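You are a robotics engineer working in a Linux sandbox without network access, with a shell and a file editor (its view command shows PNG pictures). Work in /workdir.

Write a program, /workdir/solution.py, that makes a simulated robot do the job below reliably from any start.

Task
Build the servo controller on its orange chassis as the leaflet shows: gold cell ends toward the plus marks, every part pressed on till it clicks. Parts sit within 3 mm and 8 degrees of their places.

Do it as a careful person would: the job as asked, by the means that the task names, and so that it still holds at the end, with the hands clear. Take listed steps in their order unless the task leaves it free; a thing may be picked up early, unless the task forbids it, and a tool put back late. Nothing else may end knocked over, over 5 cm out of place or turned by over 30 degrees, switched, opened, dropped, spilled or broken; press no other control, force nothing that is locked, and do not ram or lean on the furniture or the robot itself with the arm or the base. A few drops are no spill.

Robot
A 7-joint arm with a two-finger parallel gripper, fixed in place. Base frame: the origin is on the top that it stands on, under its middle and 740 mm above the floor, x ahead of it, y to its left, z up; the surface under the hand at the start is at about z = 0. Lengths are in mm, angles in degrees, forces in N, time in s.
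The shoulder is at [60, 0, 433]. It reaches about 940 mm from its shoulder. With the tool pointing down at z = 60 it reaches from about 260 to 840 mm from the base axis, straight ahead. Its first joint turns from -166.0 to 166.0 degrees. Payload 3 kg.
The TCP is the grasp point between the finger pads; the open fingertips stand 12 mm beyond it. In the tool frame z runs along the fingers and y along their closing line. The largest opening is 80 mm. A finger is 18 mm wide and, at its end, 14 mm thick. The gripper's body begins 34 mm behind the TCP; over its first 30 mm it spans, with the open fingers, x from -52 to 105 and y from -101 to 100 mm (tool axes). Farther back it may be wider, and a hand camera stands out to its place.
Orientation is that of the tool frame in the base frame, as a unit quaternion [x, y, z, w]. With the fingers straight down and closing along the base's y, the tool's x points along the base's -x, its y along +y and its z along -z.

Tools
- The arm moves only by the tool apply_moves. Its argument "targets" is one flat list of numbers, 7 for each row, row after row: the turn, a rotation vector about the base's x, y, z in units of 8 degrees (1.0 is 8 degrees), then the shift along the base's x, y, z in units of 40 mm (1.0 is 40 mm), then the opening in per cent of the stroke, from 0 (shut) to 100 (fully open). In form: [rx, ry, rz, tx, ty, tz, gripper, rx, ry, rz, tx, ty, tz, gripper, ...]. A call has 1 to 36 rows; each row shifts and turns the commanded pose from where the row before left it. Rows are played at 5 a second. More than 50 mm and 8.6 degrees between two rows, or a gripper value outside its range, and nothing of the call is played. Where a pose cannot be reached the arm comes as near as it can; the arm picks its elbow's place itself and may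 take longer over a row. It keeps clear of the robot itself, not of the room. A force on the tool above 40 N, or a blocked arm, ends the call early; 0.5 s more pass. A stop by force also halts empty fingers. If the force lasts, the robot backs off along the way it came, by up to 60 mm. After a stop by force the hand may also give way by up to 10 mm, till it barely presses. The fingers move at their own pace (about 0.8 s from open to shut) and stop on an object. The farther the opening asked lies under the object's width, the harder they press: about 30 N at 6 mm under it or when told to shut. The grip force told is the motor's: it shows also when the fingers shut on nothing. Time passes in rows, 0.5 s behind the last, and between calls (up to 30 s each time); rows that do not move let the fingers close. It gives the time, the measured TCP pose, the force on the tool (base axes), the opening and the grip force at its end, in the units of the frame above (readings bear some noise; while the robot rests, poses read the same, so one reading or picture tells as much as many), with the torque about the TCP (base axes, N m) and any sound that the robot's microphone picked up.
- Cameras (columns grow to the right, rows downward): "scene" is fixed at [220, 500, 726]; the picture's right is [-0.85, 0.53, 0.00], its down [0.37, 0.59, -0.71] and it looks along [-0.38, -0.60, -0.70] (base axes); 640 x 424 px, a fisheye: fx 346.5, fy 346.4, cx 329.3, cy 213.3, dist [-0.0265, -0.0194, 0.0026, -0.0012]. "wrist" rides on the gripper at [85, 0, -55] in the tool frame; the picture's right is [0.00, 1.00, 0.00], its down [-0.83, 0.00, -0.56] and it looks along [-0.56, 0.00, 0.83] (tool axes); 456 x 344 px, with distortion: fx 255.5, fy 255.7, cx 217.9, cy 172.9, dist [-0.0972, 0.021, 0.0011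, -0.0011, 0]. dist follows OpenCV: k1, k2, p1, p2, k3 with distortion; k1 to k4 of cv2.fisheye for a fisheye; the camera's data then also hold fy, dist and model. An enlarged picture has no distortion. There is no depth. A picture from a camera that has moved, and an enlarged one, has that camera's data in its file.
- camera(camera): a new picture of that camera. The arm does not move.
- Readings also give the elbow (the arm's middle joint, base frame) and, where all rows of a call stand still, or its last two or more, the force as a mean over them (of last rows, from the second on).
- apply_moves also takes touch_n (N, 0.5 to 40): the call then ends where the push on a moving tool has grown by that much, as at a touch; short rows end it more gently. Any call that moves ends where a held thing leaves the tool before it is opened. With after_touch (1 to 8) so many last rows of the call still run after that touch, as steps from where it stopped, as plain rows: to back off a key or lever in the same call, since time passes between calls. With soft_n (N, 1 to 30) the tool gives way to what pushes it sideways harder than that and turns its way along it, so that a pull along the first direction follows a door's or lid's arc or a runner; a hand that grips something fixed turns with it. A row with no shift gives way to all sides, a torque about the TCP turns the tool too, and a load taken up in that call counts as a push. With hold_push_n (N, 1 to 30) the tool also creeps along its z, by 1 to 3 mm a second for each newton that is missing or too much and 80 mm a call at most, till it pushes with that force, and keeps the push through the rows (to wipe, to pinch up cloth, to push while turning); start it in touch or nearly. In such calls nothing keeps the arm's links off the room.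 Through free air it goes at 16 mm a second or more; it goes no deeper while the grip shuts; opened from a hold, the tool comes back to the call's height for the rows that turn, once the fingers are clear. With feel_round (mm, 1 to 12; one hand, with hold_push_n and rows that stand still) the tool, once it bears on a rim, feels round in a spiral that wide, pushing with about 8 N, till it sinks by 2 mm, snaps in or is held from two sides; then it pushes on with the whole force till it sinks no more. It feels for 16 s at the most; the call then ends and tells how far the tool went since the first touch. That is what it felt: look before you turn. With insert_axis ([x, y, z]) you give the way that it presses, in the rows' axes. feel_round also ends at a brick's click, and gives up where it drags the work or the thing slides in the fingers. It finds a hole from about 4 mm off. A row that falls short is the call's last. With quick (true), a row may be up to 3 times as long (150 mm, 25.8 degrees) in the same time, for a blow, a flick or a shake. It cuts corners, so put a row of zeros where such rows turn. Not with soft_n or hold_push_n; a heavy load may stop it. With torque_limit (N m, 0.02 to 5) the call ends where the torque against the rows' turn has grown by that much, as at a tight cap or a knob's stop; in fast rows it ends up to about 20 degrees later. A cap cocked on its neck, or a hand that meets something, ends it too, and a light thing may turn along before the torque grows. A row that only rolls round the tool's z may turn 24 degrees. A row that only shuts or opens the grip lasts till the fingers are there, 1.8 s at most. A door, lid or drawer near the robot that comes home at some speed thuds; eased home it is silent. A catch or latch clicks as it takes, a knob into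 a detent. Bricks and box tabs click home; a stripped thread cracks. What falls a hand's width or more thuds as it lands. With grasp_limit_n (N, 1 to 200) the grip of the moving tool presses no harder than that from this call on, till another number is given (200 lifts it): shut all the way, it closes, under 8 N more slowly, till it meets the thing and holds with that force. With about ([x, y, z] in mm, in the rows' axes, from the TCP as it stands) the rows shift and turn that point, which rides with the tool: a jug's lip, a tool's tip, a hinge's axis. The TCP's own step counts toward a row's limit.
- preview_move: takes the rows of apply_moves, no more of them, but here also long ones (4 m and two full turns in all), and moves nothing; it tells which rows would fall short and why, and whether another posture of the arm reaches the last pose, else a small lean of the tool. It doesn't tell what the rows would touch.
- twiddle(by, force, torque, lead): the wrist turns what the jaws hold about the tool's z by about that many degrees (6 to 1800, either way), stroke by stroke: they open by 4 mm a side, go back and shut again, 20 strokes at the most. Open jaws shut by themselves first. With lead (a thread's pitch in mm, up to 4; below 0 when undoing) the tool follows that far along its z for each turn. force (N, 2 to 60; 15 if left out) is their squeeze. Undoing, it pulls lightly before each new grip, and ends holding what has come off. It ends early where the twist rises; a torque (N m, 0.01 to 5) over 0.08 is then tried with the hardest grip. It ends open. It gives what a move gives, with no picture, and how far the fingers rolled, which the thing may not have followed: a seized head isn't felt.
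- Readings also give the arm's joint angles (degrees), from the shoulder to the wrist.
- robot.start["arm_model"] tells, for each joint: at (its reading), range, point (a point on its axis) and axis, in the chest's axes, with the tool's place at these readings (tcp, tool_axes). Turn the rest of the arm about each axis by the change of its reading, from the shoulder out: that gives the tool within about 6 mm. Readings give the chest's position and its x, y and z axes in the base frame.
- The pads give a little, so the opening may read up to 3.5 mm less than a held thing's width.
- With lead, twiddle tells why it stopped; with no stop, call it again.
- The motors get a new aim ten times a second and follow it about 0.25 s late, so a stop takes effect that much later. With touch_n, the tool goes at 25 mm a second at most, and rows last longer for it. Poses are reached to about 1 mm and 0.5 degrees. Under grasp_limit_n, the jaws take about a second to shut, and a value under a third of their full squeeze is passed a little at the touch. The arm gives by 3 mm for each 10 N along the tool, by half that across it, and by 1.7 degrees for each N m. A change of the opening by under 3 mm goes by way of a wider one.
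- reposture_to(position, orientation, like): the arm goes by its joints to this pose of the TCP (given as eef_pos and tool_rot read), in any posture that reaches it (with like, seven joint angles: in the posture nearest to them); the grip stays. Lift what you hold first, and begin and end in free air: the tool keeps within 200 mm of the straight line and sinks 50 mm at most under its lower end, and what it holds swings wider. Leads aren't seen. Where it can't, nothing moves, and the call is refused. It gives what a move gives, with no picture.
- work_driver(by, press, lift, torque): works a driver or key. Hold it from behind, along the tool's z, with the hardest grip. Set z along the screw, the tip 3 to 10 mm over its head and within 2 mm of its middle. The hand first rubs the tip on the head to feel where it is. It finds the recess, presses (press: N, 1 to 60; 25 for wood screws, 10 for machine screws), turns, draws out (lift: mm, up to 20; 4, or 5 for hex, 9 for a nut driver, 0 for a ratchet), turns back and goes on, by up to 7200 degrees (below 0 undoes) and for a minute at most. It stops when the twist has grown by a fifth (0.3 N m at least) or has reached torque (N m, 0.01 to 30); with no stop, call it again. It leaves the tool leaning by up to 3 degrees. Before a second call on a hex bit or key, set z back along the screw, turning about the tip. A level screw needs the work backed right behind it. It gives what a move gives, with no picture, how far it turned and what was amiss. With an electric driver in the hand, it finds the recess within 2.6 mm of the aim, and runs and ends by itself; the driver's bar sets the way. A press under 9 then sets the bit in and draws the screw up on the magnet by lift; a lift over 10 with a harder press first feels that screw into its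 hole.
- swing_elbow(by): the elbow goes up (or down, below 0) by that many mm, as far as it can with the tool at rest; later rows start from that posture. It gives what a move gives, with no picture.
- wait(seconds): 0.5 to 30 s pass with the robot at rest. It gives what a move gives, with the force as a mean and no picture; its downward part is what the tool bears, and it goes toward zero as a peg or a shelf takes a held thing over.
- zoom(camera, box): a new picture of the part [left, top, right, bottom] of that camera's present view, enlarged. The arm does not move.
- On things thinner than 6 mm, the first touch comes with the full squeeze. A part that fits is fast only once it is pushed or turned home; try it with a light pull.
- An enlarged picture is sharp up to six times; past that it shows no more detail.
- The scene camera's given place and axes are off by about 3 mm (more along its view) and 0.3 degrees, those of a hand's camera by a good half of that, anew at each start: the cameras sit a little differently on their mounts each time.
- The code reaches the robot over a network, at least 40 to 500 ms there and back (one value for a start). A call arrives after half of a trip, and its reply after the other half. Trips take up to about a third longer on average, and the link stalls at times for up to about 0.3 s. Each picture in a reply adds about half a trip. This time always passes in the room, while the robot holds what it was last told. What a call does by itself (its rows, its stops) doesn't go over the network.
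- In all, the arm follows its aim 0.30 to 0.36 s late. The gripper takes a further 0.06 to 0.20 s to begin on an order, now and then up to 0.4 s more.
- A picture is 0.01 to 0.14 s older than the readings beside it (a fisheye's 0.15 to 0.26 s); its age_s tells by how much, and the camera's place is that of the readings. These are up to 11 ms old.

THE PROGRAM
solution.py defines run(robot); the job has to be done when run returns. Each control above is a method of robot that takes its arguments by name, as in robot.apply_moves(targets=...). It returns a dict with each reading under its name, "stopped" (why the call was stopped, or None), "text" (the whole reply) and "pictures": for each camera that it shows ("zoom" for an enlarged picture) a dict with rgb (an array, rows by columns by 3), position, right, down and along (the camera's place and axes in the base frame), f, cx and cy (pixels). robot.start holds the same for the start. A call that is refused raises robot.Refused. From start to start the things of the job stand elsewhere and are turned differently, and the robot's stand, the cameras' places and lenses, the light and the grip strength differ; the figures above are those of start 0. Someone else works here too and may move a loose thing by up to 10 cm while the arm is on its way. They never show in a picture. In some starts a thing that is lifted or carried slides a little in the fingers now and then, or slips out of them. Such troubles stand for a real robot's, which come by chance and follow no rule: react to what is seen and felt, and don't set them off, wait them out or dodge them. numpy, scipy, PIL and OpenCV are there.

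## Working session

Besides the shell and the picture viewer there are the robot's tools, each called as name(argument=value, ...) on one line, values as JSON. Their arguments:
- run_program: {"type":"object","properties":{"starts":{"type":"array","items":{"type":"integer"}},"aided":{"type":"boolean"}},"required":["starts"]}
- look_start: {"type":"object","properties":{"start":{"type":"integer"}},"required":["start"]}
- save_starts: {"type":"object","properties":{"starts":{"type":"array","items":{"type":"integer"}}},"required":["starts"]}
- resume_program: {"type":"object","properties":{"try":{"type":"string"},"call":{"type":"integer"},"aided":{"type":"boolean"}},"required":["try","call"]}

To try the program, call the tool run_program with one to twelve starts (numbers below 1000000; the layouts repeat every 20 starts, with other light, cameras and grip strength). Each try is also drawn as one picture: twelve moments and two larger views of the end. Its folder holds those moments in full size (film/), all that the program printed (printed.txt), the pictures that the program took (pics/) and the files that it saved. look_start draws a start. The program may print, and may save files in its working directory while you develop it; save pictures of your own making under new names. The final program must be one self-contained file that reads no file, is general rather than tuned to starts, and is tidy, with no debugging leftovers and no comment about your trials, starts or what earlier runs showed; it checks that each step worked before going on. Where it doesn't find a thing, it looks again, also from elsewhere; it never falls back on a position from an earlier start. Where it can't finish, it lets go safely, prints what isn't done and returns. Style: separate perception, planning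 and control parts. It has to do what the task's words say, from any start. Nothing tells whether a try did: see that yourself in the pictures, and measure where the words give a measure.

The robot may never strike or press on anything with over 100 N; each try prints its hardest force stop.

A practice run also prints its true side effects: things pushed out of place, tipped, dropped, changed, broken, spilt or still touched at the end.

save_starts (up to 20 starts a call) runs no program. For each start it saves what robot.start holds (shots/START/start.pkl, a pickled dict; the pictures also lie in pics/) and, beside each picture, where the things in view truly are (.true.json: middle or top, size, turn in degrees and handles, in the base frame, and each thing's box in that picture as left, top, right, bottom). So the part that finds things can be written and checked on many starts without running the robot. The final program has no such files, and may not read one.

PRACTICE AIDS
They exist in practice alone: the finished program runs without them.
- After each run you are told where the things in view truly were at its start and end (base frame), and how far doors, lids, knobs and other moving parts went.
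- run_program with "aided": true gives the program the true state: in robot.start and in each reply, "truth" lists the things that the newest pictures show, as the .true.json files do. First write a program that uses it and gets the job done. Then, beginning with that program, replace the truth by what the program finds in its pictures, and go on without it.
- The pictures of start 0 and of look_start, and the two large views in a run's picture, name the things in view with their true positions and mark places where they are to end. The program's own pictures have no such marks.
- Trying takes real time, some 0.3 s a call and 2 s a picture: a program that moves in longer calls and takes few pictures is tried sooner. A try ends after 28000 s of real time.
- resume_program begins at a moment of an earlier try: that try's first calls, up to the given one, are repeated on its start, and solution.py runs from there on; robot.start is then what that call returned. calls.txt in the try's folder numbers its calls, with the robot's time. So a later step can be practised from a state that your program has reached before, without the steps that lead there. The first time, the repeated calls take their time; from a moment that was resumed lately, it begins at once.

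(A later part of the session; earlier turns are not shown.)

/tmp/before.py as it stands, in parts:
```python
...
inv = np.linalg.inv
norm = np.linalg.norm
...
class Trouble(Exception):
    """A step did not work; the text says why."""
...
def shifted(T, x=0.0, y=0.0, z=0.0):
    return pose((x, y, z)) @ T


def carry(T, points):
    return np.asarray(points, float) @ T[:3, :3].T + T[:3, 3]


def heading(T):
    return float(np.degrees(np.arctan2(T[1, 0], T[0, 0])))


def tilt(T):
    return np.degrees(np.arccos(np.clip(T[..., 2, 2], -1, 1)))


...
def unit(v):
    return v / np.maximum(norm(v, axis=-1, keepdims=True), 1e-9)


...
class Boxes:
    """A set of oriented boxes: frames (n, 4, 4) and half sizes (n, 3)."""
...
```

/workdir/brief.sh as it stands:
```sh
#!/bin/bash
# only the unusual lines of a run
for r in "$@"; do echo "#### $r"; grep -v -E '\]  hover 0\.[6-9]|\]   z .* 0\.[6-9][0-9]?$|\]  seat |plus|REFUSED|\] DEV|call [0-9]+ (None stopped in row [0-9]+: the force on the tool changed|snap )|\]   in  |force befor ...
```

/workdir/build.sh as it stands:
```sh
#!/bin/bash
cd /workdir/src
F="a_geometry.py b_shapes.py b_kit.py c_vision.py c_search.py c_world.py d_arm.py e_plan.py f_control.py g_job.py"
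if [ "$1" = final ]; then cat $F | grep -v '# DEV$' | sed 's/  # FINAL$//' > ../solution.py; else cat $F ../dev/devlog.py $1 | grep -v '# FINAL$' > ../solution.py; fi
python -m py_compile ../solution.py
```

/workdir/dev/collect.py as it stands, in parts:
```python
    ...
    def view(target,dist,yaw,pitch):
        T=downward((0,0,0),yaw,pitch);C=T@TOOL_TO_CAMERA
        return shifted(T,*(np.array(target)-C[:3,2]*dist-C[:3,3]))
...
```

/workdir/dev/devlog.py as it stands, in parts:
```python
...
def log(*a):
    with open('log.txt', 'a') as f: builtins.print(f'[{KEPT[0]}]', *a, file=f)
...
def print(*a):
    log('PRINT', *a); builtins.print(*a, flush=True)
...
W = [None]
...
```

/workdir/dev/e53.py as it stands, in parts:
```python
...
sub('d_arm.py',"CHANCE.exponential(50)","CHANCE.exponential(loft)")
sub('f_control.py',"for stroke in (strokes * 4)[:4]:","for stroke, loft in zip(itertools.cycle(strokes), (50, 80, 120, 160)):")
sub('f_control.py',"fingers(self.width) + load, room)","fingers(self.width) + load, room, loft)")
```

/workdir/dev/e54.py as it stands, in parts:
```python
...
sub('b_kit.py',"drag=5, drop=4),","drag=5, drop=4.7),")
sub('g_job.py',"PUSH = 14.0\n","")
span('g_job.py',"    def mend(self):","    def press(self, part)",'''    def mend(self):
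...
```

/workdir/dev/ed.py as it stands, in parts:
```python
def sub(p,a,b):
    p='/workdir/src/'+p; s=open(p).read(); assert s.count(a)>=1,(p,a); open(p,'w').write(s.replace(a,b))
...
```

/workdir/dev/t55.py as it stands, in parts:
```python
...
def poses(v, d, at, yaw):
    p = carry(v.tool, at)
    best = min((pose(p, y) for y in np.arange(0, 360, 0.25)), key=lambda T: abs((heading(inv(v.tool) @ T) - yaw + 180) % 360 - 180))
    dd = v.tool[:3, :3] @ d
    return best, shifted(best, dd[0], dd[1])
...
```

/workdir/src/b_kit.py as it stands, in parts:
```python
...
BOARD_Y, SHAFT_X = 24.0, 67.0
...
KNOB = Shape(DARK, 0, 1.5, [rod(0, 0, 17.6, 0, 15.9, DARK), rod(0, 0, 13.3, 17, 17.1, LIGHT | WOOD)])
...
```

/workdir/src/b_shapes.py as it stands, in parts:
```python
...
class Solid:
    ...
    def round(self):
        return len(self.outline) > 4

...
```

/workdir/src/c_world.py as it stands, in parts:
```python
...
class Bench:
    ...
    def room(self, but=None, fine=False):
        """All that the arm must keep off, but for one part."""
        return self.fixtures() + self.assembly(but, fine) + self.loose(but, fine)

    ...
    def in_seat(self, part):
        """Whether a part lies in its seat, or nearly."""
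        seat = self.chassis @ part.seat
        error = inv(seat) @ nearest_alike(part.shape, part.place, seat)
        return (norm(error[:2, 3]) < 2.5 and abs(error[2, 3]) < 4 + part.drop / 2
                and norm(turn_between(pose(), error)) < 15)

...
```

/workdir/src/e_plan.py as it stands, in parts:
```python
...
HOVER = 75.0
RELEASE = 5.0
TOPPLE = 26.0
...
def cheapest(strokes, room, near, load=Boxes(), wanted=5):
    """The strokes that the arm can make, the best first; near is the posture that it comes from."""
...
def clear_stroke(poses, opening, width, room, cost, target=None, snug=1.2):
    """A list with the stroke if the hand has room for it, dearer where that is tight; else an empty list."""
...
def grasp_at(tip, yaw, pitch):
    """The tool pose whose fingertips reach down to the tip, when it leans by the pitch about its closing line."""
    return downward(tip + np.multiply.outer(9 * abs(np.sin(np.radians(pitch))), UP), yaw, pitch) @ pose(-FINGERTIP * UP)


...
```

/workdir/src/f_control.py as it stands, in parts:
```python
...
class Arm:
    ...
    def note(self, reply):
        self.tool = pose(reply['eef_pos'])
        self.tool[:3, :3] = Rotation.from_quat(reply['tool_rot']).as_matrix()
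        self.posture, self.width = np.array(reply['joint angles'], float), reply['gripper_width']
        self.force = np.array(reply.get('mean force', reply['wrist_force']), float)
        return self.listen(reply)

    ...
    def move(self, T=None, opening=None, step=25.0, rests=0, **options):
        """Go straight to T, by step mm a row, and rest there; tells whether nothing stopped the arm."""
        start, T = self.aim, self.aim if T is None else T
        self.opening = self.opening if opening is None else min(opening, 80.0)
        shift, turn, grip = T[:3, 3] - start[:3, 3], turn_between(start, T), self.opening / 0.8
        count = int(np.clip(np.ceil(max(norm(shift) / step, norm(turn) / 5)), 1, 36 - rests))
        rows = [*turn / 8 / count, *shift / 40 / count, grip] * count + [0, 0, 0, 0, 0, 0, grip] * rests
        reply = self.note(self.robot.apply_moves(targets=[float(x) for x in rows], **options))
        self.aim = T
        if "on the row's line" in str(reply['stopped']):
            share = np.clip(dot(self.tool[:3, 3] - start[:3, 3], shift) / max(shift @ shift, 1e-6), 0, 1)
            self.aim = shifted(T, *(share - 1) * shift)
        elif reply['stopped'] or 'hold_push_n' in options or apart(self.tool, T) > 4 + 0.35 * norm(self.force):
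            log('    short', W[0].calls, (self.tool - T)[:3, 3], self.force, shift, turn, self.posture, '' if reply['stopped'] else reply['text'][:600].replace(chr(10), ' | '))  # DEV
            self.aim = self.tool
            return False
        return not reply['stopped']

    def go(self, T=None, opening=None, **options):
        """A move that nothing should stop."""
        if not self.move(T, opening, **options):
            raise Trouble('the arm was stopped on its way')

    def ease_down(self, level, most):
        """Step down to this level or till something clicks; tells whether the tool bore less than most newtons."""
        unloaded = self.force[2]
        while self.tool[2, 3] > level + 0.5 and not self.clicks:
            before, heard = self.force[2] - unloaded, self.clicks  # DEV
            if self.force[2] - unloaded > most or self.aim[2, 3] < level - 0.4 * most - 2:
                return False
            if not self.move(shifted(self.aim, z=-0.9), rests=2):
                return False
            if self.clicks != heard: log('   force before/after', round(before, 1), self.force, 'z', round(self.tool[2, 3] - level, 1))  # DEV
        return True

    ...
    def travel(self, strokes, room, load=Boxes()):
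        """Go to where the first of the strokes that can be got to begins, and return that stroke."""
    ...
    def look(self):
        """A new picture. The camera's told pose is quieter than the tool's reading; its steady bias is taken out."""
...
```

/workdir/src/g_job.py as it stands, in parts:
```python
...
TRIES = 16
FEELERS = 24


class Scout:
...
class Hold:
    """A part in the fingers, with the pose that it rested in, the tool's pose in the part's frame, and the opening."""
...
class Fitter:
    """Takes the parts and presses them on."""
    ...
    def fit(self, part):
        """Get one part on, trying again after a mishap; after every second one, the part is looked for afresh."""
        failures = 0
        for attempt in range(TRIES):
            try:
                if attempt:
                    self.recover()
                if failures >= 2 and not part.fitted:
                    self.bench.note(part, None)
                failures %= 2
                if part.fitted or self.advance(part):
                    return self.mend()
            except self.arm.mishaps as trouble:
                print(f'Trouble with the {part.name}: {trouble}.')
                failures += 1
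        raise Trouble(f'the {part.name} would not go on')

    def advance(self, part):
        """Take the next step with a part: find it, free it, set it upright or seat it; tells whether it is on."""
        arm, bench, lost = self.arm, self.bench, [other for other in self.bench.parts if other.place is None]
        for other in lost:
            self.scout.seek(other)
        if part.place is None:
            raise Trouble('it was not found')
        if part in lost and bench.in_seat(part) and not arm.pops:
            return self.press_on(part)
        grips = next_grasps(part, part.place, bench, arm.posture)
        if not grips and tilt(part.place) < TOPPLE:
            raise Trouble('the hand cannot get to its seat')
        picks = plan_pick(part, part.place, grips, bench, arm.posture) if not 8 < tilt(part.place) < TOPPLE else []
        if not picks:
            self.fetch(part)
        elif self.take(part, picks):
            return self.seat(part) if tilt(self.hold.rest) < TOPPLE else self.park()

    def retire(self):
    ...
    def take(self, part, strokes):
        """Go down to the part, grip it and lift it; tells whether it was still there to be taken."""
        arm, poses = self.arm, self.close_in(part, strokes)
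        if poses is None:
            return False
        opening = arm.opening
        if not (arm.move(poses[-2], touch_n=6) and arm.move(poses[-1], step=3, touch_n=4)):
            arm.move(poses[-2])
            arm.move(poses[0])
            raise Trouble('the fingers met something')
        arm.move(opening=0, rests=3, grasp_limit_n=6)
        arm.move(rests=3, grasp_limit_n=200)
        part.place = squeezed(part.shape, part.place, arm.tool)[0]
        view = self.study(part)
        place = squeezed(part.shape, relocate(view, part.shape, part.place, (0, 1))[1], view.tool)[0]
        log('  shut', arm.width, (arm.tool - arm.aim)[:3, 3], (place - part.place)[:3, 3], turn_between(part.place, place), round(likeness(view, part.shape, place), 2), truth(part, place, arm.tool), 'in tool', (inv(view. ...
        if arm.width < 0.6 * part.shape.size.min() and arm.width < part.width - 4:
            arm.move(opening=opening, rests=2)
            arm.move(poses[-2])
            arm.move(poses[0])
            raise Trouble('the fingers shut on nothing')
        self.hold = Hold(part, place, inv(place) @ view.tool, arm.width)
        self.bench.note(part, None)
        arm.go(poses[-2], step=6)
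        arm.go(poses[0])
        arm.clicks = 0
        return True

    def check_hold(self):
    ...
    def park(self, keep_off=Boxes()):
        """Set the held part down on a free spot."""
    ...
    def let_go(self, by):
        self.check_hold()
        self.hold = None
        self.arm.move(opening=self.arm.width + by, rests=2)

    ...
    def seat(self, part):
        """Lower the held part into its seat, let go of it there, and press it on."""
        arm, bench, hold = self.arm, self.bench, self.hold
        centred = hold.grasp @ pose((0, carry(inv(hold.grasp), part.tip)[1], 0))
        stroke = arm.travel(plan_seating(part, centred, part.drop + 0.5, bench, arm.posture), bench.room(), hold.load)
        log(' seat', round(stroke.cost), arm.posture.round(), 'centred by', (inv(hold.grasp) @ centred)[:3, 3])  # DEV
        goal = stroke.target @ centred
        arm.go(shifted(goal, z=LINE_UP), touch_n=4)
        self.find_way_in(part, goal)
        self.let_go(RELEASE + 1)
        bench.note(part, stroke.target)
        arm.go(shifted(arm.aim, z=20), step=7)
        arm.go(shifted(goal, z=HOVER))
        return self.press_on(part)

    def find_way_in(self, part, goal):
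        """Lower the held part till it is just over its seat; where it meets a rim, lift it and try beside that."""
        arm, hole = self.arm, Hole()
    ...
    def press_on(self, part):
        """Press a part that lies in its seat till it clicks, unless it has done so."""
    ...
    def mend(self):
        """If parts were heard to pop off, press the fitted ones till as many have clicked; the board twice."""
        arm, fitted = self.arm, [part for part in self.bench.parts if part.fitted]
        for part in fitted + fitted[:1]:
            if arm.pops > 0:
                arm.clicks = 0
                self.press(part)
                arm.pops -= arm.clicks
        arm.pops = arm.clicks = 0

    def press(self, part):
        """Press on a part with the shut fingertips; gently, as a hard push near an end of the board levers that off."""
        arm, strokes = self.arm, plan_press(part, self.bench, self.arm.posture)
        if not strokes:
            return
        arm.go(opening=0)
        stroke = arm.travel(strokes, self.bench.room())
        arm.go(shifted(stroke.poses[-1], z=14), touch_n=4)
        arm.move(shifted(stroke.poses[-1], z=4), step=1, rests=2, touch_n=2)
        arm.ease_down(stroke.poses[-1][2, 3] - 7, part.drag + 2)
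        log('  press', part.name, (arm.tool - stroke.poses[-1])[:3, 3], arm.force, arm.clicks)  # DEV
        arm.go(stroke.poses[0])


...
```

```bash
cd /workdir; cp -r src src_bak9; cd dev; export PYTHONPATH=.:$PYTHONPATH; cat ed.py; python - <<'E'
from ed import *
sub('f_control.py', '''        """Go straight to T, by step mm a row, and rest there; tells whether nothing stopped the arm."""
''', '''        """Go straight to T, by step mm a row, and rest there; tells whether nothing stopped the arm.

        The robot rounds each row to tenths of a mm, so the rows lead through points that are rounded that way.
        """
''')
sub('f_control.py', '''        rows = [*turn / 8 / count, *shift / 40 / count, grip] * count + [0, 0, 0, 0, 0, 0, grip] * rests
        reply = self.note(self.robot.apply_moves(targets=[float(x) for x in rows], **options))
''', '''        points = np.linspace(start[:3, 3], T[:3, 3], count + 1).round(1)
        rows = [[*turn / 8 / count, *leg / 40, grip] for leg in np.diff(points, axis=0)] + [[0] * 6 + [grip]] * rests
        reply = self.note(self.robot.apply_moves(targets=np.ravel(rows).tolist(), **options))
''')
sub('f_control.py', '''        """Step down to this level or till something clicks; tells whether the tool bore less than most newtons."""
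''', '''        """Step down to a level or a click, giving way to side forces; tells whether it took less than most newtons."""
''')
sub('f_control.py', '''            if not self.move(shifted(self.aim, z=-0.9), rests=2):
''', '''            give = unit(self.force[:2]) * np.clip(0.2 * (norm(self.force[:2]) - 0.4), 0, 0.6)
            if not self.move(shifted(self.aim, *give, -0.9), rests=2):
''')
sub('g_job.py', '''                if part.fitted or self.advance(part):
                    return self.mend()
''', '''                if (part.fitted or self.advance(part)) and self.secure(part):
                    return
''')
sub('g_job.py', '''            return self.seat(part) if tilt(self.hold.rest) < TOPPLE else self.park()
''', '''            return self.seat(part) if tilt(self.hold.rest) < TOPPLE and not arm.pops else self.park()

    def secure(self, part):
        """Mend what popped off as a part went on; tells whether that can stay. The board can't be mended under the knob."""
        if self.mend():
            return True
        print(f'Something popped off as the {part.name} went on, and has not clicked again.')
        if part.shape is KNOB:
            part.fitted, self.arm.pops = False, 1
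        return part.fitted
''')
sub('g_job.py', '''        self.hold = Hold(part, place, inv(place) @ view.tool, arm.width)
        self.bench.note(part, None)
        arm.go(poses[-2], step=6)
        arm.go(poses[0])
        arm.clicks = 0
        return True
''', '''        self.hold, seated = Hold(part, place, inv(place) @ view.tool, arm.width), self.bench.in_seat(part)
        self.bench.note(part, None)
        arm.go(poses[-2], step=3 if seated else 6)
        if seated:
            self.draw_out(poses)
        arm.go(poses[0])
        arm.clicks = 0
        return True

    def draw_out(self, poses):
        """Feel that a part that was lifted from its seat has come off alone; else put it back."""
        arm, hold = self.arm, self.hold
        arm.go(shifted(poses[-2], z=3), rests=3)
        log('  drawn', arm.force, arm.pops)  # DEV
        if arm.force[2] < -HEAVIEST:
            arm.move(poses[-1], step=2, touch_n=4)
            self.let_go(RELEASE + 1)
            self.bench.note(hold.part, hold.rest)
            hold.part.fitted = arm.pops > 0
            arm.go(poses[0])
            raise Trouble('it is fast to something else')
''')
sub('g_job.py', '''FEELERS = 24
''', '''FEELERS = 24
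HEAVIEST = 1.6
''')
sub('g_job.py', '''        arm.go(shifted(goal, z=HOVER))
        return self.press_on(part)
''', '''        arm.go(shifted(goal, z=HOVER))
        if part.shape is KNOB and arm.pops and not arm.clicks:
            raise Trouble('the board has popped off under it')
        return self.press_on(part)
''')
sub('g_job.py', '''        """If parts were heard to pop off, press the fitted ones till as many have clicked; the board twice."""
''', '''        """If parts were heard to pop off, press the fitted ones till as many have clicked; tells whether they have."""
''')
sub('g_job.py', '''        arm.pops = arm.clicks = 0

    def press''', '''        mended, arm.pops, arm.clicks = arm.pops <= 0, 0, 0
        return mended

    def press''')
sub('g_job.py', 'part.drag + 2)', 'part.drag + 3)')
sub('g_job.py', '''arm.clicks)  # DEV
        arm.go(stroke.poses[0])
''', '''arm.clicks)  # DEV
        arm.move(stroke.poses[0])
''')
E
cd ..; for r in runs/044_start8[0-4]; do awk '/== /{n=$3} /  in  /{printf "%s %s %s %s | ", n, $(NF-2), $(NF-1), $NF}' $r/log.txt; echo; done
```

```text
def sub(p,a,b):
    p='/workdir/src/'+p; s=open(p).read(); assert s.count(a)>=1,(p,a); open(p,'w').write(s.replace(a,b))
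def span(p,a,b,new):
    p='/workdir/src/'+p; s=open(p).read(); i=s.index(a); j=s.index(b,i) if b else len(s); open(p,'w').write(s[:i]+new+s[j:])
main [-0. -0.4 0.7] | display [-2. -0.1 -0.6] | driver -0.1 -0. ] | relay [-4.8 -0.4 -1.4] | fuse [-0.7 0.8 -0.3] | terminal [-2.3 1.1 -0.7] | buzzer 0.3 -0. 0.1] | first 0.2 -2.5 -0.1] | second [-0.2 -2.2 -0.9] | hood [0.8 0.3 1.2] | knob [-0.6 0.7 -0.5] | 
main [-1.4 0.4 -0.9] | display -0.6 -0. ] | driver [-0.2 -0.1 -1.3] | relay [-0.2 -0.4 0.2] | fuse [-1.2 -0.8 -0.4] | terminal [-0.3 -0.1 -0.1] | buzzer [-0.6 -0.1 -0.7] | first [-0.1 -2. -0.1] | second 0.8 -2.4 -0.5] | hood [-0.6 1. -6.4] | knob [-1.5 -0.1 -0.2] | 
main [-0.7 -1.6 -2.1] | display [-4.7 -0.5 -1.1] | driver 0. -0.6 -0.2] | relay [-0.5 0.1 0.1] | fuse [-1.8 0.2 -0.5] | terminal -0. 0. ] | buzzer [-1.4 0.7 -2.1] | first 0.2 -2.3 -0.7] | second [-0.1 -2.5 -0.8] | hood 6.2 0.5 -5.4] | knob [-0.7 -0.6 0.2] | 
main [-0.1 0.4 -1.9] | display [-2.7 0.1 0.5] | driver [-0.4 -0.3 0.3] | relay [-2.8 -0.6 -1.2] | fuse [-0.1 0.2 0.1] | terminal [-0.9 0.3 -0.4] | buzzer [0.1 0.3 0.1] | first [-1.3 0. -0.3] | second [-0.1 0.3 0.3] | hood [0.2 0.1 1.5] | knob [-0.3 0.7 -0.1] | 
main [-0.8 -0.2 0.6] | display 0. 0. ] | driver 0.2 -0.1 0.4] | relay [-0.7 0.3 -0.2] | fuse [-0.7 0.4 -0.2] | terminal 0.1 0. ] | buzzer -0.2 -1. ] | first [-0.1 -4.6 -0.3] | second [-0. -0.6 -0.4] | hood [-0.5 -0.4 1.2] | knob 0.1 -0.2 0.1] | 
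```

```bash
cd /workdir/dev; export PYTHONPATH=.:$PYTHONPATH; python - <<'E'
from ed import *
sub('f_control.py', '''            give = unit(self.force[:2]) * np.clip(0.2 * (norm(self.force[:2]) - 0.4), 0, 0.6)
''', '''            side = norm(self.force[:2])
            give = unit(self.force[:2]) * min(0.2 * side, 0.6) * (side > 0.8)
''')
sub('g_job.py', '''        """Mend what popped off as a part went on; tells whether that can stay. The board can't be mended under the knob."""
''', '''        """Mend what popped off as a part went on; tells whether it can stay. The knob can't, over a loose board."""
''')
E
cat > pops.py <<'E'

_fit_before = Fitter.fit
def _fit_popped(self, part):
    arm, bench = self.arm, self.bench
    if part.shape is KNOB:
        board, R = bench.parts[0], bench.chassis[:3, :3]
        mode = MODE if MODE is not None else int(abs(bench.chassis[0, 3])) % 2
        for direction in ((0, 1, 0), (0, -1, 0)):
            d = R @ np.array(direction, float)
            yaw = heading(bench.chassis) + np.degrees(np.arctan2(direction[1], direction[0]))
            tip = carry(board.place, (SHAFT_X, 0, 48)) - d * (9 + 9 + 2.5)
            strokes = []
            for y in (yaw, yaw + 180):
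                strokes += clear_stroke([shifted(grasp_at(tip, y, 0), z=z) for z in (60, 30, 0)], 0, 0, Boxes(), 0)
            strokes = cheapest(strokes, bench.room(), arm.posture)
            if not strokes: continue
            arm.go(opening=0)
            st = arm.travel(strokes, bench.room())
            arm.go(st.poses[-1], touch_n=4)
            for i in range(30):
                arm.move(shifted(arm.aim, *d * 0.5), rests=2)
                if arm.pops or arm.force @ d < -7: break
            print('PROVOKED', mode, arm.pops, arm.force @ d)
            arm.go(st.poses[-1]); arm.go(st.poses[0])
            if arm.pops: break
        owed = [arm.pops]; arm.pops = arm.clicks = 0
        name = ('let_go', 'press')[mode]
        plain = getattr(Fitter, name)
        def hooked(self, *a):
            plain(self, *a)
            arm.pops += owed[0]; owed[0] = 0
        setattr(Fitter, name, hooked)
    _fit_before(self, part)
    if part.shape is KNOB:
        arm.clicks = 0
        arm.look(); print('END', [(t['name'], t['centre'][2]) for t in (W[0].truth or []) if t['name'] in ('main board', 'knob', 'controller hood')])
Fitter.fit = _fit_popped
MODE = None
E
cd ..; ./build.sh ../dev/pops.py
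```

```text
(no output)
```

run_program(starts=[94,95,96,97,98,99], aided=true)

```text
start 94: the program ran to its end; ended at 1296 s after 892 calls; force stops 0; side effects: none; picture: runs/059_start94/film.png
truly, at the start (base frame, mm): main board middle [341.0, 471.0, 26.0], turned 94.0 degrees; display module middle [170.0, 320.0, 9.0], turned 102.0 degrees; driver module middle [447.0, 138.0, 11.0], turned 62.0 degrees; relay middle [338.0, 347.0, 11.0], turned 29.0 degrees; fuse middle [430.0, 192.0, 10.0], turned -81.0 degrees; terminal block middle [290.0, 288.0, 10.0], turned 7.0 degrees; buzzer middle [372.0, 276.0, 9.0], turned -168.0 degrees; lithium cell middle [314.0, -231.0, 9.0], turned 90.0 degrees; lithium cell middle [472.0, -177.0, 9.0], turned -41.0 degrees; controller hood middle [365.0, -33.0, 29.0], turned -175.0 degrees; knob middle [337.0, -162.0, 9.0], turned -4.0 degrees; servo controller leaflet middle [592.0, 146.0, 133.0], turned -92.0 degrees; cell rest middle [195.0, -30.0, 7.0], turned -90.0 degrees
truly, at the end (base frame, mm): main board middle [294.0, 150.0, 49.0], turned -90.0 degrees; display module middle [294.0, 210.0, 42.0], turned 90.0 degrees; driver module middle [294.0, 179.0, 43.0], turned 90.0 degrees; relay middle [294.0, 153.0, 44.0], turned 90.0 degrees; fuse middle [294.0, 131.0, 43.0], turned 90.0 degrees; terminal block middle [294.0, 109.0, 43.0], turned 90.0 degrees; controller hood middle [270.0, 150.0, 52.0], turned -90.0 degrees; knob middle [294.0, 83.0, 74.0], turned -107.0 degrees; cell rest middle [195.0, -30.0, 7.0], turned -90.0 degrees; servo controller leaflet middle [592.0, 146.0, 133.0], turned -92.0 degrees
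Could not look at [260. 149.]: there is no clear way for the arm
Trouble with the fuse: the arm was stopped: the held thing left the tool; the commanded pose is now the measured one.
The fuse is no longer in the fingers.
PROVOKED 1 1 -1.1100314224533476
Something popped off as the knob went on, and has not clicked again.
END [('main board', 49.0), ('controller hood', 52.0), ('knob', 74.0)]
The servo controller is built.

start 95: the program ran to its end; ended at 1347 s after 810 calls; force stops 0; side effects: none; picture: runs/059_start95/film.png
truly, at the start (base frame, mm): main board middle [370.0, 119.0, 26.0], turned 67.0 degrees; display module middle [387.0, -33.0, 9.0], turned -67.0 degrees; driver module middle [232.0, 161.0, 11.0], turned -45.0 degrees; relay middle [168.0, 11.0, 11.0], turned 24.0 degrees; fuse middle [433.0, -234.0, 10.0], turned -85.0 degrees; terminal block middle [287.0, 26.0, 10.0], turned -12.0 degrees; buzzer middle [396.0, -106.0, 9.0], turned -52.0 degrees; lithium cell middle [351.0, -313.0, 9.0], turned 40.0 degrees; lithium cell middle [99.0, -240.0, 13.0], turned 90.0 degrees; controller hood middle [360.0, -516.0, 29.0], turned 20.0 degrees; servo controller leaflet middle [589.0, -159.0, 133.0], turned -90.0 degrees; joint servo middle [282.0, 280.0, 16.0], turned 96.0 degrees; counterweight middle [365.0, 325.0, 7.0], turned -90.0 degrees
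truly, at the end (base frame, mm): main board middle [294.0, -150.0, 49.0], turned -90.0 degrees; display module middle [294.0, -90.0, 42.0], turned -90.0 degrees; driver module middle [294.0, -121.0, 43.0], turned -90.0 degrees; relay middle [294.0, -147.0, 44.0], turned 90.0 degrees; fuse middle [294.0, -169.0, 43.0], turned -90.0 degrees; terminal block middle [294.0, -191.0, 43.0], turned -90.0 degrees; controller hood middle [270.0, -150.0, 52.0], turned -90.0 degrees; knob middle [294.0, -217.0, 74.0], turned -53.0 degrees; cell rest middle [75.0, -240.0, 7.0], turned -90.0 degrees; servo controller leaflet middle [589.0, -159.0, 133.0], turned -90.0 degrees
truly, parts that move: lower arm link turns from -20 (shut) to 40 (open) degrees: 25 at the start, 25 to 25 on the way, 25 at the end; forearm link turns from -30 (shut) to 45 (open) degrees: 25 at the start, 25 to 25 on the way, 25 at the end; arm turret turns from -135 (shut) to 45 (open) degrees: -90 at the start, -90 to -90 on the way, -90 at the end
PROVOKED 0 1 -1.9899981783217524
Trouble with the knob: the board has popped off under it.
END [('main board', 49.0), ('controller hood', 52.0), ('knob', 74.0)]
The servo controller is built.

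start 96: the program ran to its end; ended at 1316 s after 903 calls; force stops 0; side effects: none; picture: runs/059_start96/film.png
truly, at the start (base frame, mm): main board middle [403.0, 366.0, 26.0], turned 3.0 degrees; display module middle [321.0, 232.0, 9.0], turned 143.0 degrees; driver module middle [417.0, 91.0, 11.0], turned -164.0 degrees; relay middle [113.0, 259.0, 11.0], turned 79.0 degrees; fuse middle [209.0, 182.0, 10.0], turned -165.0 degrees; terminal block middle [440.0, 186.0, 10.0], turned -1.0 degrees; buzzer middle [291.0, 302.0, 9.0], turned -6.0 degrees; lithium cell middle [204.0, -114.0, 13.0], turned -89.0 degrees; lithium cell middle [344.0, -125.0, 9.0], turned -9.0 degrees; controller hood middle [378.0, -319.0, 29.0], turned -120.0 degrees; joint servo middle [282.0, 480.0, 16.0], turned 96.0 degrees; counterweight middle [365.0, 525.0, 7.0], turned -90.0 degrees; thumb nut middle [200.0, 465.0, 7.0], turned -90.0 degrees; joint servo middle [278.0, 545.0, 16.0], turned -84.0 degrees; index pin middle [195.0, 535.0, 33.0], turned -90.0 degrees; pin stand middle [195.0, 535.0, 11.0], turned -90.0 degrees
truly, at the end (base frame, mm): main board middle [294.0, 50.0, 49.0], turned -90.0 degrees; display module middle [294.0, 110.0, 42.0], turned -90.0 degrees; driver module middle [294.0, 79.0, 43.0], turned -90.0 degrees; relay middle [294.0, 53.0, 44.0], turned -90.0 degrees; fuse middle [294.0, 31.0, 43.0], turned 90.0 degrees; terminal block middle [294.0, 9.0, 43.0], turned 90.0 degrees; controller hood middle [270.0, 50.0, 52.0], turned -90.0 degrees; knob middle [294.0, -17.0, 74.0], turned -21.0 degrees; cell rest middle [228.0, -114.0, 7.0], turned -89.0 degrees; servo controller leaflet middle [587.0, 84.0, 133.0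], turned -92.0 degrees
truly, parts that move: lower arm link turns from -20 (shut) to 40 (open) degrees: 25 at the start, 25 to 25 on the way, 25 at the end
Could not look at [259.  52.]: there is no clear way for the arm
Could not look at [259.  52.]: there is no clear way for the arm
Trouble with the buzzer: the arm was stopped: the held thing left the tool; the commanded pose is now the measured one.
The buzzer is no longer in the fingers.
PROVOKED 0 1 -2.1632178283327357
Trouble with the knob: the board has popped off under it.
END [('main board', 49.0), ('controller hood', 52.0), ('knob', 74.0)]
The servo controller is built.

start 97: the program ran to its end; ended at 1201 s after 795 calls; force stops 0; side effects: none; picture: runs/059_start97/film.png
truly, at the start (base frame, mm): main board middle [437.0, 540.0, 26.0], turned 90.0 degrees; display module middle [365.0, 274.0, 9.0], turned -13.0 degrees; driver module middle [289.0, 482.0, 11.0], turned -12.0 degrees; relay middle [369.0, 517.0, 11.0], turned 5.0 degrees; fuse middle [402.0, 137.0, 10.0], turned 49.0 degrees; terminal block middle [402.0, 382.0, 10.0], turned -150.0 degrees; buzzer middle [425.0, 333.0, 9.0], turned -50.0 degrees; lithium cell middle [277.0, 92.0, 9.0], turned -167.0 degrees; lithium cell middle [396.0, 179.0, 9.0], turned 5.0 degrees; controller hood middle [457.0, -90.0, 29.0], turned -104.0 degrees; knob middle [323.0, 31.0, 9.0], turned 16.0 degrees; thumb nut middle [200.0, 665.0, 7.0], turned -90.0 degrees; index pin middle [195.0, 735.0, 33.0], turned -90.0 degrees; pin stand middle [195.0, 735.0, 11.0], turned -90.0 degrees; joint servo middle [282.0, 680.0, 16.0], turned 96.0 degrees; joint servo middle [278.0, 745.0, 16.0], turned -84.0 degrees
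truly, at the end (base frame, mm): main board middle [294.0, 250.0, 49.0], turned -90.0 degrees; display module middle [294.0, 310.0, 42.0], turned -90.0 degrees; driver module middle [294.0, 279.0, 43.0], turned -90.0 degrees; relay middle [294.0, 253.0, 44.0], turned 89.0 degrees; fuse middle [294.0, 231.0, 43.0], turned 90.0 degrees; terminal block middle [294.0, 209.0, 43.0], turned -90.0 degrees; controller hood middle [270.0, 250.0, 52.0], turned -90.0 degrees; knob middle [294.0, 183.0, 74.0], turned -78.0 degrees; cell rest middle [195.0, 70.0, 7.0], turned -90.0 degrees; servo controller leaflet middle [586.0, 250.0, 133.0], turned -90.0 degrees
truly, parts that move: forearm link turns from -30 (shut) to 45 (open) degrees: 25 at the start, 25 to 25 on the way, 25 at the end
Could not look at [ 119. -335.]: there is no clear way for the arm
Trouble with the main board: the arm was stopped on its way.
The main board is no longer in the fingers.
PROVOKED 0 1 -1.43071181730741
Trouble with the knob: the board has popped off under it.
END [('main board', 49.0), ('controller hood', 52.0), ('knob', 74.0)]
The servo controller is built.

start 98: the program ran to its end; ended at 1276 s after 828 calls; force stops 0; side effects: none; picture: runs/059_start98/film.png
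truly, at the start (base frame, mm): main board middle [677.0, 233.0, 26.0], turned -143.0 degrees; display module middle [447.0, 277.0, 9.0], turned -33.0 degrees; driver module middle [443.0, 417.0, 11.0], turned 49.0 degrees; relay middle [500.0, 43.0, 11.0], turned 34.0 degrees; fuse middle [436.0, 214.0, 10.0], turned 52.0 degrees; terminal block middle [418.0, -75.0, 10.0], turned 113.0 degrees; buzzer middle [560.0, 113.0, 9.0], turned 4.0 degrees; lithium cell middle [193.0, -1.0, 13.0], turned -142.0 degrees; lithium cell middle [282.0, -81.0, 9.0], turned -158.0 degrees; controller hood middle [214.0, -286.0, 29.0], turned -69.0 degrees; knob middle [373.0, -125.0, 9.0], turned -88.0 degrees; thumb nut middle [612.0, 399.0, 7.0], turned -135.0 degrees; index pin middle [658.0, 452.0, 33.0], turned -135.0 degrees; joint servo middle [680.0, 352.0, 16.0], turned 51.0 degrees; pin stand middle [658.0, 452.0, 11.0], turned -135.0 degrees; joint servo middle [723.0, 401.0, 16.0], turned -129.0 degrees
truly, at the end (base frame, mm): main board middle [385.0, 40.0, 49.0], turned -135.0 degrees; display module middle [427.0, 82.0, 42.0], turned -135.0 degrees; driver module middle [405.0, 60.0, 43.0], turned 45.0 degrees; relay middle [387.0, 42.0, 44.0], turned 45.0 degrees; fuse middle [371.0, 26.0, 43.0], turned 45.0 degrees; terminal block middle [356.0, 11.0, 43.0], turned 45.0 degrees; controller hood middle [368.0, 56.0, 52.0], turned -135.0 degrees; knob middle [337.0, -8.0, 74.0], turned 173.0 degrees; cell rest middle [210.0, -24.0, 7.0], turned -145.0 degrees; servo controller leaflet middle [592.0, -176.0, 133.0], turned -133.0 degrees
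PROVOKED 1 1 -1.5700198813877744
Something popped off as the knob went on, and has not clicked again.
END [('main board', 49.0), ('controller hood', 52.0), ('knob', 74.0)]
The servo controller is built.

start 99: the program ran to its end; ended at 1259 s after 763 calls; force stops 0; side effects: none; picture: runs/059_start99/film.png
truly, at the start (base frame, mm): main board middle [665.0, -37.0, 26.0], turned -126.0 degrees; display module middle [474.0, -105.0, 9.0], turned -159.0 degrees; driver module middle [399.0, 32.0, 11.0], turned -116.0 degrees; relay middle [503.0, -13.0, 11.0], turned 119.0 degrees; fuse middle [224.0, 211.0, 10.0], turned -34.0 degrees; terminal block middle [541.0, 162.0, 10.0], turned 72.0 degrees; buzzer middle [402.0, 98.0, 9.0], turned 24.0 degrees; lithium cell middle [333.0, -208.0, 9.0], turned -29.0 degrees; lithium cell middle [88.0, -255.0, 9.0], turned 35.0 degrees; controller hood middle [199.0, -358.0, 29.0], turned 37.0 degrees; knob middle [21.0, -340.0, 9.0], turned -84.0 degrees; servo controller leaflet middle [494.0, -332.0, 133.0], turned -134.0 degrees
truly, at the end (base frame, mm): main board middle [314.0, -102.0, 49.0], turned -135.0 degrees; display module middle [356.0, -59.0, 42.0], turned -135.0 degrees; driver module middle [334.0, -81.0, 43.0], turned -135.0 degrees; relay middle [316.0, -100.0, 44.0], turned 45.0 degrees; fuse middle [300.0, -115.0, 43.0], turned 44.0 degrees; terminal block middle [285.0, -131.0, 43.0], turned 45.0 degrees; controller hood middle [297.0, -85.0, 52.0], turned -135.0 degrees; knob middle [267.0, -149.0, 74.0], turned -148.0 degrees; cell rest middle [117.0, -159.0, 7.0], turned -135.0 degrees; servo controller leaflet middle [494.0, -332.0, 133.0], turned -134.0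 degrees
PROVOKED 0 1 -2.185424502907863
Trouble with the knob: the board has popped off under it.
END [('main board', 49.0), ('controller hood', 52.0), ('knob', 74.0)]
The servo controller is built.
```

```bash
cd /workdir; for s in 94 95 96 97 98 99; do echo "## $s"; awk '/PROVOKED/{p=1} p' runs/059_start$s/log.txt | grep -v -E 'hover|   z |shut|DEV|seat |force before' | cut -c1-120; done
```

```text
## 94
[150] PRINT PROVOKED 1 1 -1.1100314224533476
[156] REFUSED 70 [  -6.7   26.3   -7.2  153.5   84.7    3.3 -104.6] [ -7.4  16.7  39.2 155.6 136.4 -15.4 -62. ] it found
[156]   in    [-0.3  0.3 -6.2] [-0.2  0.   0.1]
[156]     call 757 snap None [ 0.1 -0.9  2. ]
[156]   press knob [ 0.2 -0.8  0.5] [ 0.1 -0.9  2. ] 1
[156]   press hood [-0.1 -0.4  0.2] [-0.2  0.4 10.7] 0
[156]   press knob [-0.1 -0.   0.2] [ 0.  -0.1  7. ] 0
[156] PRINT Something popped off as the knob went on, and has not clicked again.
[162]     call 796 pop, pop None [ 0.   0.3 -0.4]
[162]   drawn [-0.  -0.2  0.2] 3
[162] REFUSED 70 [-16.7  18.5  50.2 157.6 126.  -17.5 -48.6] [ 32.6  22.4  25.3 154.9  56.5  -8.  -43.3] it found no way
[162]  park at [ 92. 392.] lean 0
[162]     call 804 None stopped in row 10: the force on the tool changed by as much as was asked; the commanded pose now
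[162]     call 816 snap None [ 1.  -0.5  2.8]
[162]   press main board [ 0.2 -0.5  1.3] [ 1.  -0.5  2.8] 1
[162]     call 826 snap None [ 0.1 -0.2  4.3]
[162]   press hood [0.2 0.1 0.4] [ 0.1 -0.2  4.3] 1
[162]   press main board [-0.1 -0.   1.3] [-0.4 -0.3 10. ] 0
[168]   in    [ 0.4  0.3 -6.1] [-0.1 -0.1  0.4]
[168]     call 884 snap None [0.1 0.1 0.5]
[168]   press knob [0.1 0.5 0.5] [0.1 0.1 0.5] 1
[169] PRINT END [('main board', 49.0), ('controller hood', 52.0), ('knob', 74.0)]
[169] PRINT The servo controller is built.
## 95
[148] PRINT PROVOKED 0 1 -1.9899981783217524
[154]   in    [-0.2  0.9 -6.7] [-0.1 -0.5  0.2]
[154] PRINT Trouble with the knob: the board has popped off under it.
[160]   drawn [-0.1 -0.2 -0.2] 1
[160]  park at [ 188. -376.] lean 5
[160]     call 750 None stopped in row 10: the force on the tool changed by as much as was asked; the commanded pose now
[160]     call 762 snap None [0.  0.7 4.5]
[160]   press main board [-0.2  0.4  1.5] [0.  0.7 4.5] 1
[166]   in    [-0.7 -0.3 -6.9] [0.  0.2 0. ]
[166]     call 804 snap None [-0.2 -0.1  1.8]
[166]   press knob [ 0.5 -0.1  0.8] [-0.2 -0.1  1.8] 1
[167] PRINT END [('main board', 49.0), ('controller hood', 52.0), ('knob', 74.0)]
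[167] PRINT The servo controller is built.
## 96
[180] PRINT PROVOKED 0 1 -2.1632178283327357
[186]   in    [-1.4 -0.4 -6.1] [0.  0.2 0.3]
[186] PRINT Trouble with the knob: the board has popped off under it.
[192]   drawn [-0.3  0.  -0. ] 1
[192]  park at [ 404. -160.] lean 0
[192]     call 837 None stopped in row 10: the force on the tool changed by as much as was asked; the commanded pose now
[192]     call 850 snap None [-0.5  0.4  6.6]
[192]   press main board [-0.6  0.3  1.3] [-0.5  0.4  6.6] 1
[198]   in    [-0.2 -0.3 -6.8] [0.4 0.6 0.3]
[198]     call 895 snap None [-0.1  0.2  0.1]
[198]   press knob [ 0.4 -0.3  0.2] [-0.1  0.2  0.1] 1
[199] PRINT END [('main board', 49.0), ('controller hood', 52.0), ('knob', 74.0)]
[199] PRINT The servo controller is built.
## 97
[151] PRINT PROVOKED 0 1 -1.43071181730741
[157]   in    [ 0.3 -0.1 -7. ] [ 0.  -0.1  0.1]
[157] PRINT Trouble with the knob: the board has popped off under it.
[163]   drawn [0.2 0.1 0. ] 1
[163] REFUSED 70 [ 13.8  21.6  32.3 144.6 145.2 -20.3 -57.2] [ 36.1  23.2  22.3 146.9  88.2 -12.8 -56.8] it found no way
[163]  park at [ 68. 392.] lean 0
[163]     call 729 None stopped in row 10: the force on the tool changed by as much as was asked; the commanded pose now
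[163]     call 742 snap None [ 0.  -0.1  2.2]
[163]   press main board [0.1 0.2 1.8] [ 0.  -0.1  2.2] 1
[169]   in    [-0.1  0.4 -6.8] [ 0.1 -0.7 -0.4]
[169]     call 789 snap None [-0.1 -0.1  1.4]
[169]   press knob [-0.  -0.4  0.6] [-0.1 -0.1  1.4] 1
[170] PRINT END [('main board', 49.0), ('controller hood', 52.0), ('knob', 74.0)]
[170] PRINT The servo controller is built.
## 98
[123] PRINT PROVOKED 1 1 -1.5700198813877744
[129]   in    [-0.2  0.  -6.9] [-0.2 -0.2  0.2]
[129]     call 698 snap None [ 0.4 -0.1  1.4]
[129]   press knob [-0.2  0.2  0.6] [ 0.4 -0.1  1.4] 1
[129]   press hood [ 0.2 -0.2  0.1] [-0.6  0.2  9.7] 0
[129]   press knob [-0.2 -0.1  0.1] [-0.4 -1.1  6.5] 0
[129] PRINT Something popped off as the knob went on, and has not clicked again.
[135]     call 738 pop None [-0.3  0.1  0.5]
[135]   drawn [ 0.1  0.  -0.3] 2
[135]  park at [308. 272.] lean 0
[135]     call 743 None stopped in row 10: the force on the tool changed by as much as was asked; the commanded pose now
[135]     call 755 snap None [-0.3 -0.2  2.2]
[135]   press main board [-0.2 -0.1  1.2] [-0.3 -0.2  2.2] 1
[135]   press hood [0.1 0.4 0.2] [-0.2  0.2  8.9] 0
[135]   press main board [ 0.1 -0.4  1.1] [-0.4  0.9 10. ] 0
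[141]   in    [ 0.   0.2 -6.4] [ 0.  -0.2  0.1]
[141]     call 823 snap None [-0.1  0.2  0.5]
[141]   press knob [ 0.2 -0.2  0.3] [-0.1  0.2  0.5] 1
[142] PRINT END [('main board', 49.0), ('controller hood', 52.0), ('knob', 74.0)]
[142] PRINT The servo controller is built.
## 99
[116] PRINT PROVOKED 0 1 -2.185424502907863
[122]   in    [-0.6  0.3 -6. ] [-0.1 -0.3 -0.1]
[122] PRINT Trouble with the knob: the board has popped off under it.
[128]   drawn [ 0.1  0.2 -0.1] 1
[128]  park at [428. 128.] lean 0
[128]     call 697 None stopped in row 10: the force on the tool changed by as much as was asked; the commanded pose now
[128]     call 710 snap None [ 1.3 -1.1  2.7]
[128]   press main board [0.2 0.3 1.7] [ 1.3 -1.1  2.7] 1
[134]   in    [-0.   0.4 -6.1] [-0.3 -0.4  0.1]
[134]     call 755 snap None [-0.3 -0.2  1.3]
[134]   press knob [0.6 0.6 0.6] [-0.3 -0.2  1.3] 1
[135] PRINT END [('main board', 49.0), ('controller hood', 52.0), ('knob', 74.0)]
[135] PRINT The servo controller is built.
```

```bash
cd /workdir; N=14 ./brief.sh 059_start94 059_start95 059_start96 059_start97 059_start98 059_start99 | cut -c1-200
```

```text
#### 059_start94
[11] PRINT Could not look at [260. 149.]: there is no clear way for the arm
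[48] found main board 0.67 [341.7 470.4] 94 T[-0.7  0.6  0.5] yaw -0.2 tilt 0
main@82 display@119 driver@167 relay@238 fuse@288 
[90]     call 329 None the held thing left the tool; the commanded pose is now the measured one [ 1.2 -0.2  0.6]
[90] PRINT Trouble with the fuse: the arm was stopped: the held thing left the tool; the commanded pose is now the measured one.
[90] PRINT The fuse is no longer in the fingers.
[91] TRUTH [('fuse', array([-160.9,    2. ,    9.9]), 0)]
[92]   seek fuse [(0.83, array([269., 311.,   4.])), (0.6, array([296., 257.,  22.])), (0.26, array([314., 179.,  35.]))]
[100]   inspect 0.91 [271.8 311.4  10.2] tilt 1 T[ 0.2 -0.4 -0.2] yaw -0.3 tilt 0 cpu 33
[104]   z [-0.2  1.3 -1.3] 0.58
terminal@423 buzzer@496 first@543 second@593 hood@643 knob@687 
[150]     call 711 pop None [-1.1  0.3  0.8]
[150] PRINT PROVOKED 1 1 -1.1100314224533476
[156]   press hood [-0.1 -0.4  0.2] [-0.2  0.4 10.7] 0

#### 059_start95
main@99 display@151 driver@199 relay@270 fuse@343 terminal@415 buzzer@465 first@512 second@562 hood@610 knob@669 
[148]     call 694 pop None [-2.   0.1 -0. ]
[148] PRINT PROVOKED 0 1 -1.9899981783217524
[154] PRINT Trouble with the knob: the board has popped off under it.
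[160]   drawn [-0.1 -0.2 -0.2] 1
[167] PRINT END [('main board', 49.0), ('controller hood', 52.0), ('knob', 74.0)]
[167] PRINT The servo controller is built.

#### 059_start96
[7] PRINT Could not look at [259.  52.]: there is no clear way for the arm
[10] PRINT Could not look at [259.  52.]: there is no clear way for the arm
[51] found main board 0.69 [401.7 367.1] 4 T[ 1.3 -1.1  0.5] yaw -0.9 tilt 0
main@75 display@114 driver@166 relay@217 fuse@289 terminal@351 buzzer@401 
[105]     call 419 None the held thing left the tool; the commanded pose is now the measured one [-0.1  0.6  0.3]
[105] PRINT Trouble with the buzzer: the arm was stopped: the held thing left the tool; the commanded pose is now the measured one.
[105] PRINT The buzzer is no longer in the fingers.
[106] TRUTH [('buzzer', array([-225.2,  162. ,    7.9]), 90)]
[107]   seek buzzer [(0.85, array([313.,  59.,  35.])), (0.85, array([276.,  47.,  35.])), (0.79, array([314.,  30.,  35.]))]
[115]   inspect 0.46 [310.7  83.6  31.1] tilt 48 T[120.3 192.4 -23.1] yaw 0.0 tilt 90 cpu 43
[116]   seek buzzer [(0.85, array([276.,  47.,  35.])), (0.8, array([429., 275.,   8.])), (0.79, array([314.,  30.,  35.]))]
[124]   inspect 0.38 [314.4  79.7  24. ] tilt 14 T[116.6 196.3 -16. ] yaw -0.0 tilt 90 cpu 51
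[125]   seek buzzer [(0.8, array([429., 275.,   8.])), (0.79, array([314.,  30.,  35.])), (0.72, array([286., 473.,   8.]))]
[133]   inspect 0.83 [431.1 275.8   8.2] tilt 92 T[-0.1  0.2 -0.2] yaw 0.0 tilt 90 cpu 57

#### 059_start97
[3] PRINT Could not look at [ 119. -335.]: there is no clear way for the arm
main@88 
[67]     call 105 None stopped in row 3: the held thing left the tool; the commanded pose is now the measured one [ 0.6  0.5 -0.1]
[67]     short 105 [-0.6 -0.8  0.1] [ 0.6  0.5 -0.1] [ 0.  0. 63.] [0. 0. 0.] [  33.    53.3   23.4   96.7  -32.2   36.7 -195.7] 
[67] PRINT Trouble with the main board: the arm was stopped on its way.
[67] PRINT The main board is no longer in the fingers.
[68] TRUTH []
[69]   seek main board [(0.97, array([438., 550.,  26.])), (0.6, array([437., 538.,  26.])), (0.29, array([403., 390.,  26.]))]
[77]   inspect 0.76 [438.7 539.6  25.8] tilt 0 T[-0.7  0.4  0.2] yaw -0.3 tilt 0 cpu 32
display@164 driver@213 relay@260 fuse@307 terminal@355 buzzer@401 first@447 second@516 hood@590 knob@645 
[151]     call 669 pop None [-1.4  0.5  0.1]
[151] PRINT PROVOKED 0 1 -1.43071181730741
[157] PRINT Trouble with the knob: the board has popped off under it.
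[163]   drawn [0.2 0.1 0. ] 1

#### 059_start98
main@73 display@123 driver@170 relay@218 fuse@288 terminal@337 buzzer@385 first@431 second@502 hood@575 knob@631 
[123]     call 654 pop None [-0.8  1.4  0.3]
[123] PRINT PROVOKED 1 1 -1.5700198813877744
[129]   press hood [ 0.2 -0.2  0.1] [-0.6  0.2  9.7] 0
[129]   press knob [-0.2 -0.1  0.1] [-0.4 -1.1  6.5] 0
[129] PRINT Something popped off as the knob went on, and has not clicked again.
[135]     call 738 pop None [-0.3  0.1  0.5]
[135]   drawn [ 0.1  0.  -0.3] 2
[135]   press hood [0.1 0.4 0.2] [-0.2  0.2  8.9] 0
[135]   press main board [ 0.1 -0.4  1.1] [-0.4  0.9 10. ] 0
[142] PRINT END [('main board', 49.0), ('controller hood', 52.0), ('knob', 74.0)]
[142] PRINT The servo controller is built.

#### 059_start99
main@81 display@134 t driver@188 relay@237 fuse@287 terminal@337 buzzer@388 first@435 second@509 hood@559 knob@616 
[116]     call 639 pop None [-1.4  1.7  0.7]
[116] PRINT PROVOKED 0 1 -2.185424502907863
[122] PRINT Trouble with the knob: the board has popped off under it.
[128]   drawn [ 0.1  0.2 -0.1] 1
[135] PRINT END [('main board', 49.0), ('controller hood', 52.0), ('knob', 74.0)]
[135] PRINT The servo controller is built.
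```

```bash
cd /workdir; ./build.sh
```

```text
(no output)
```

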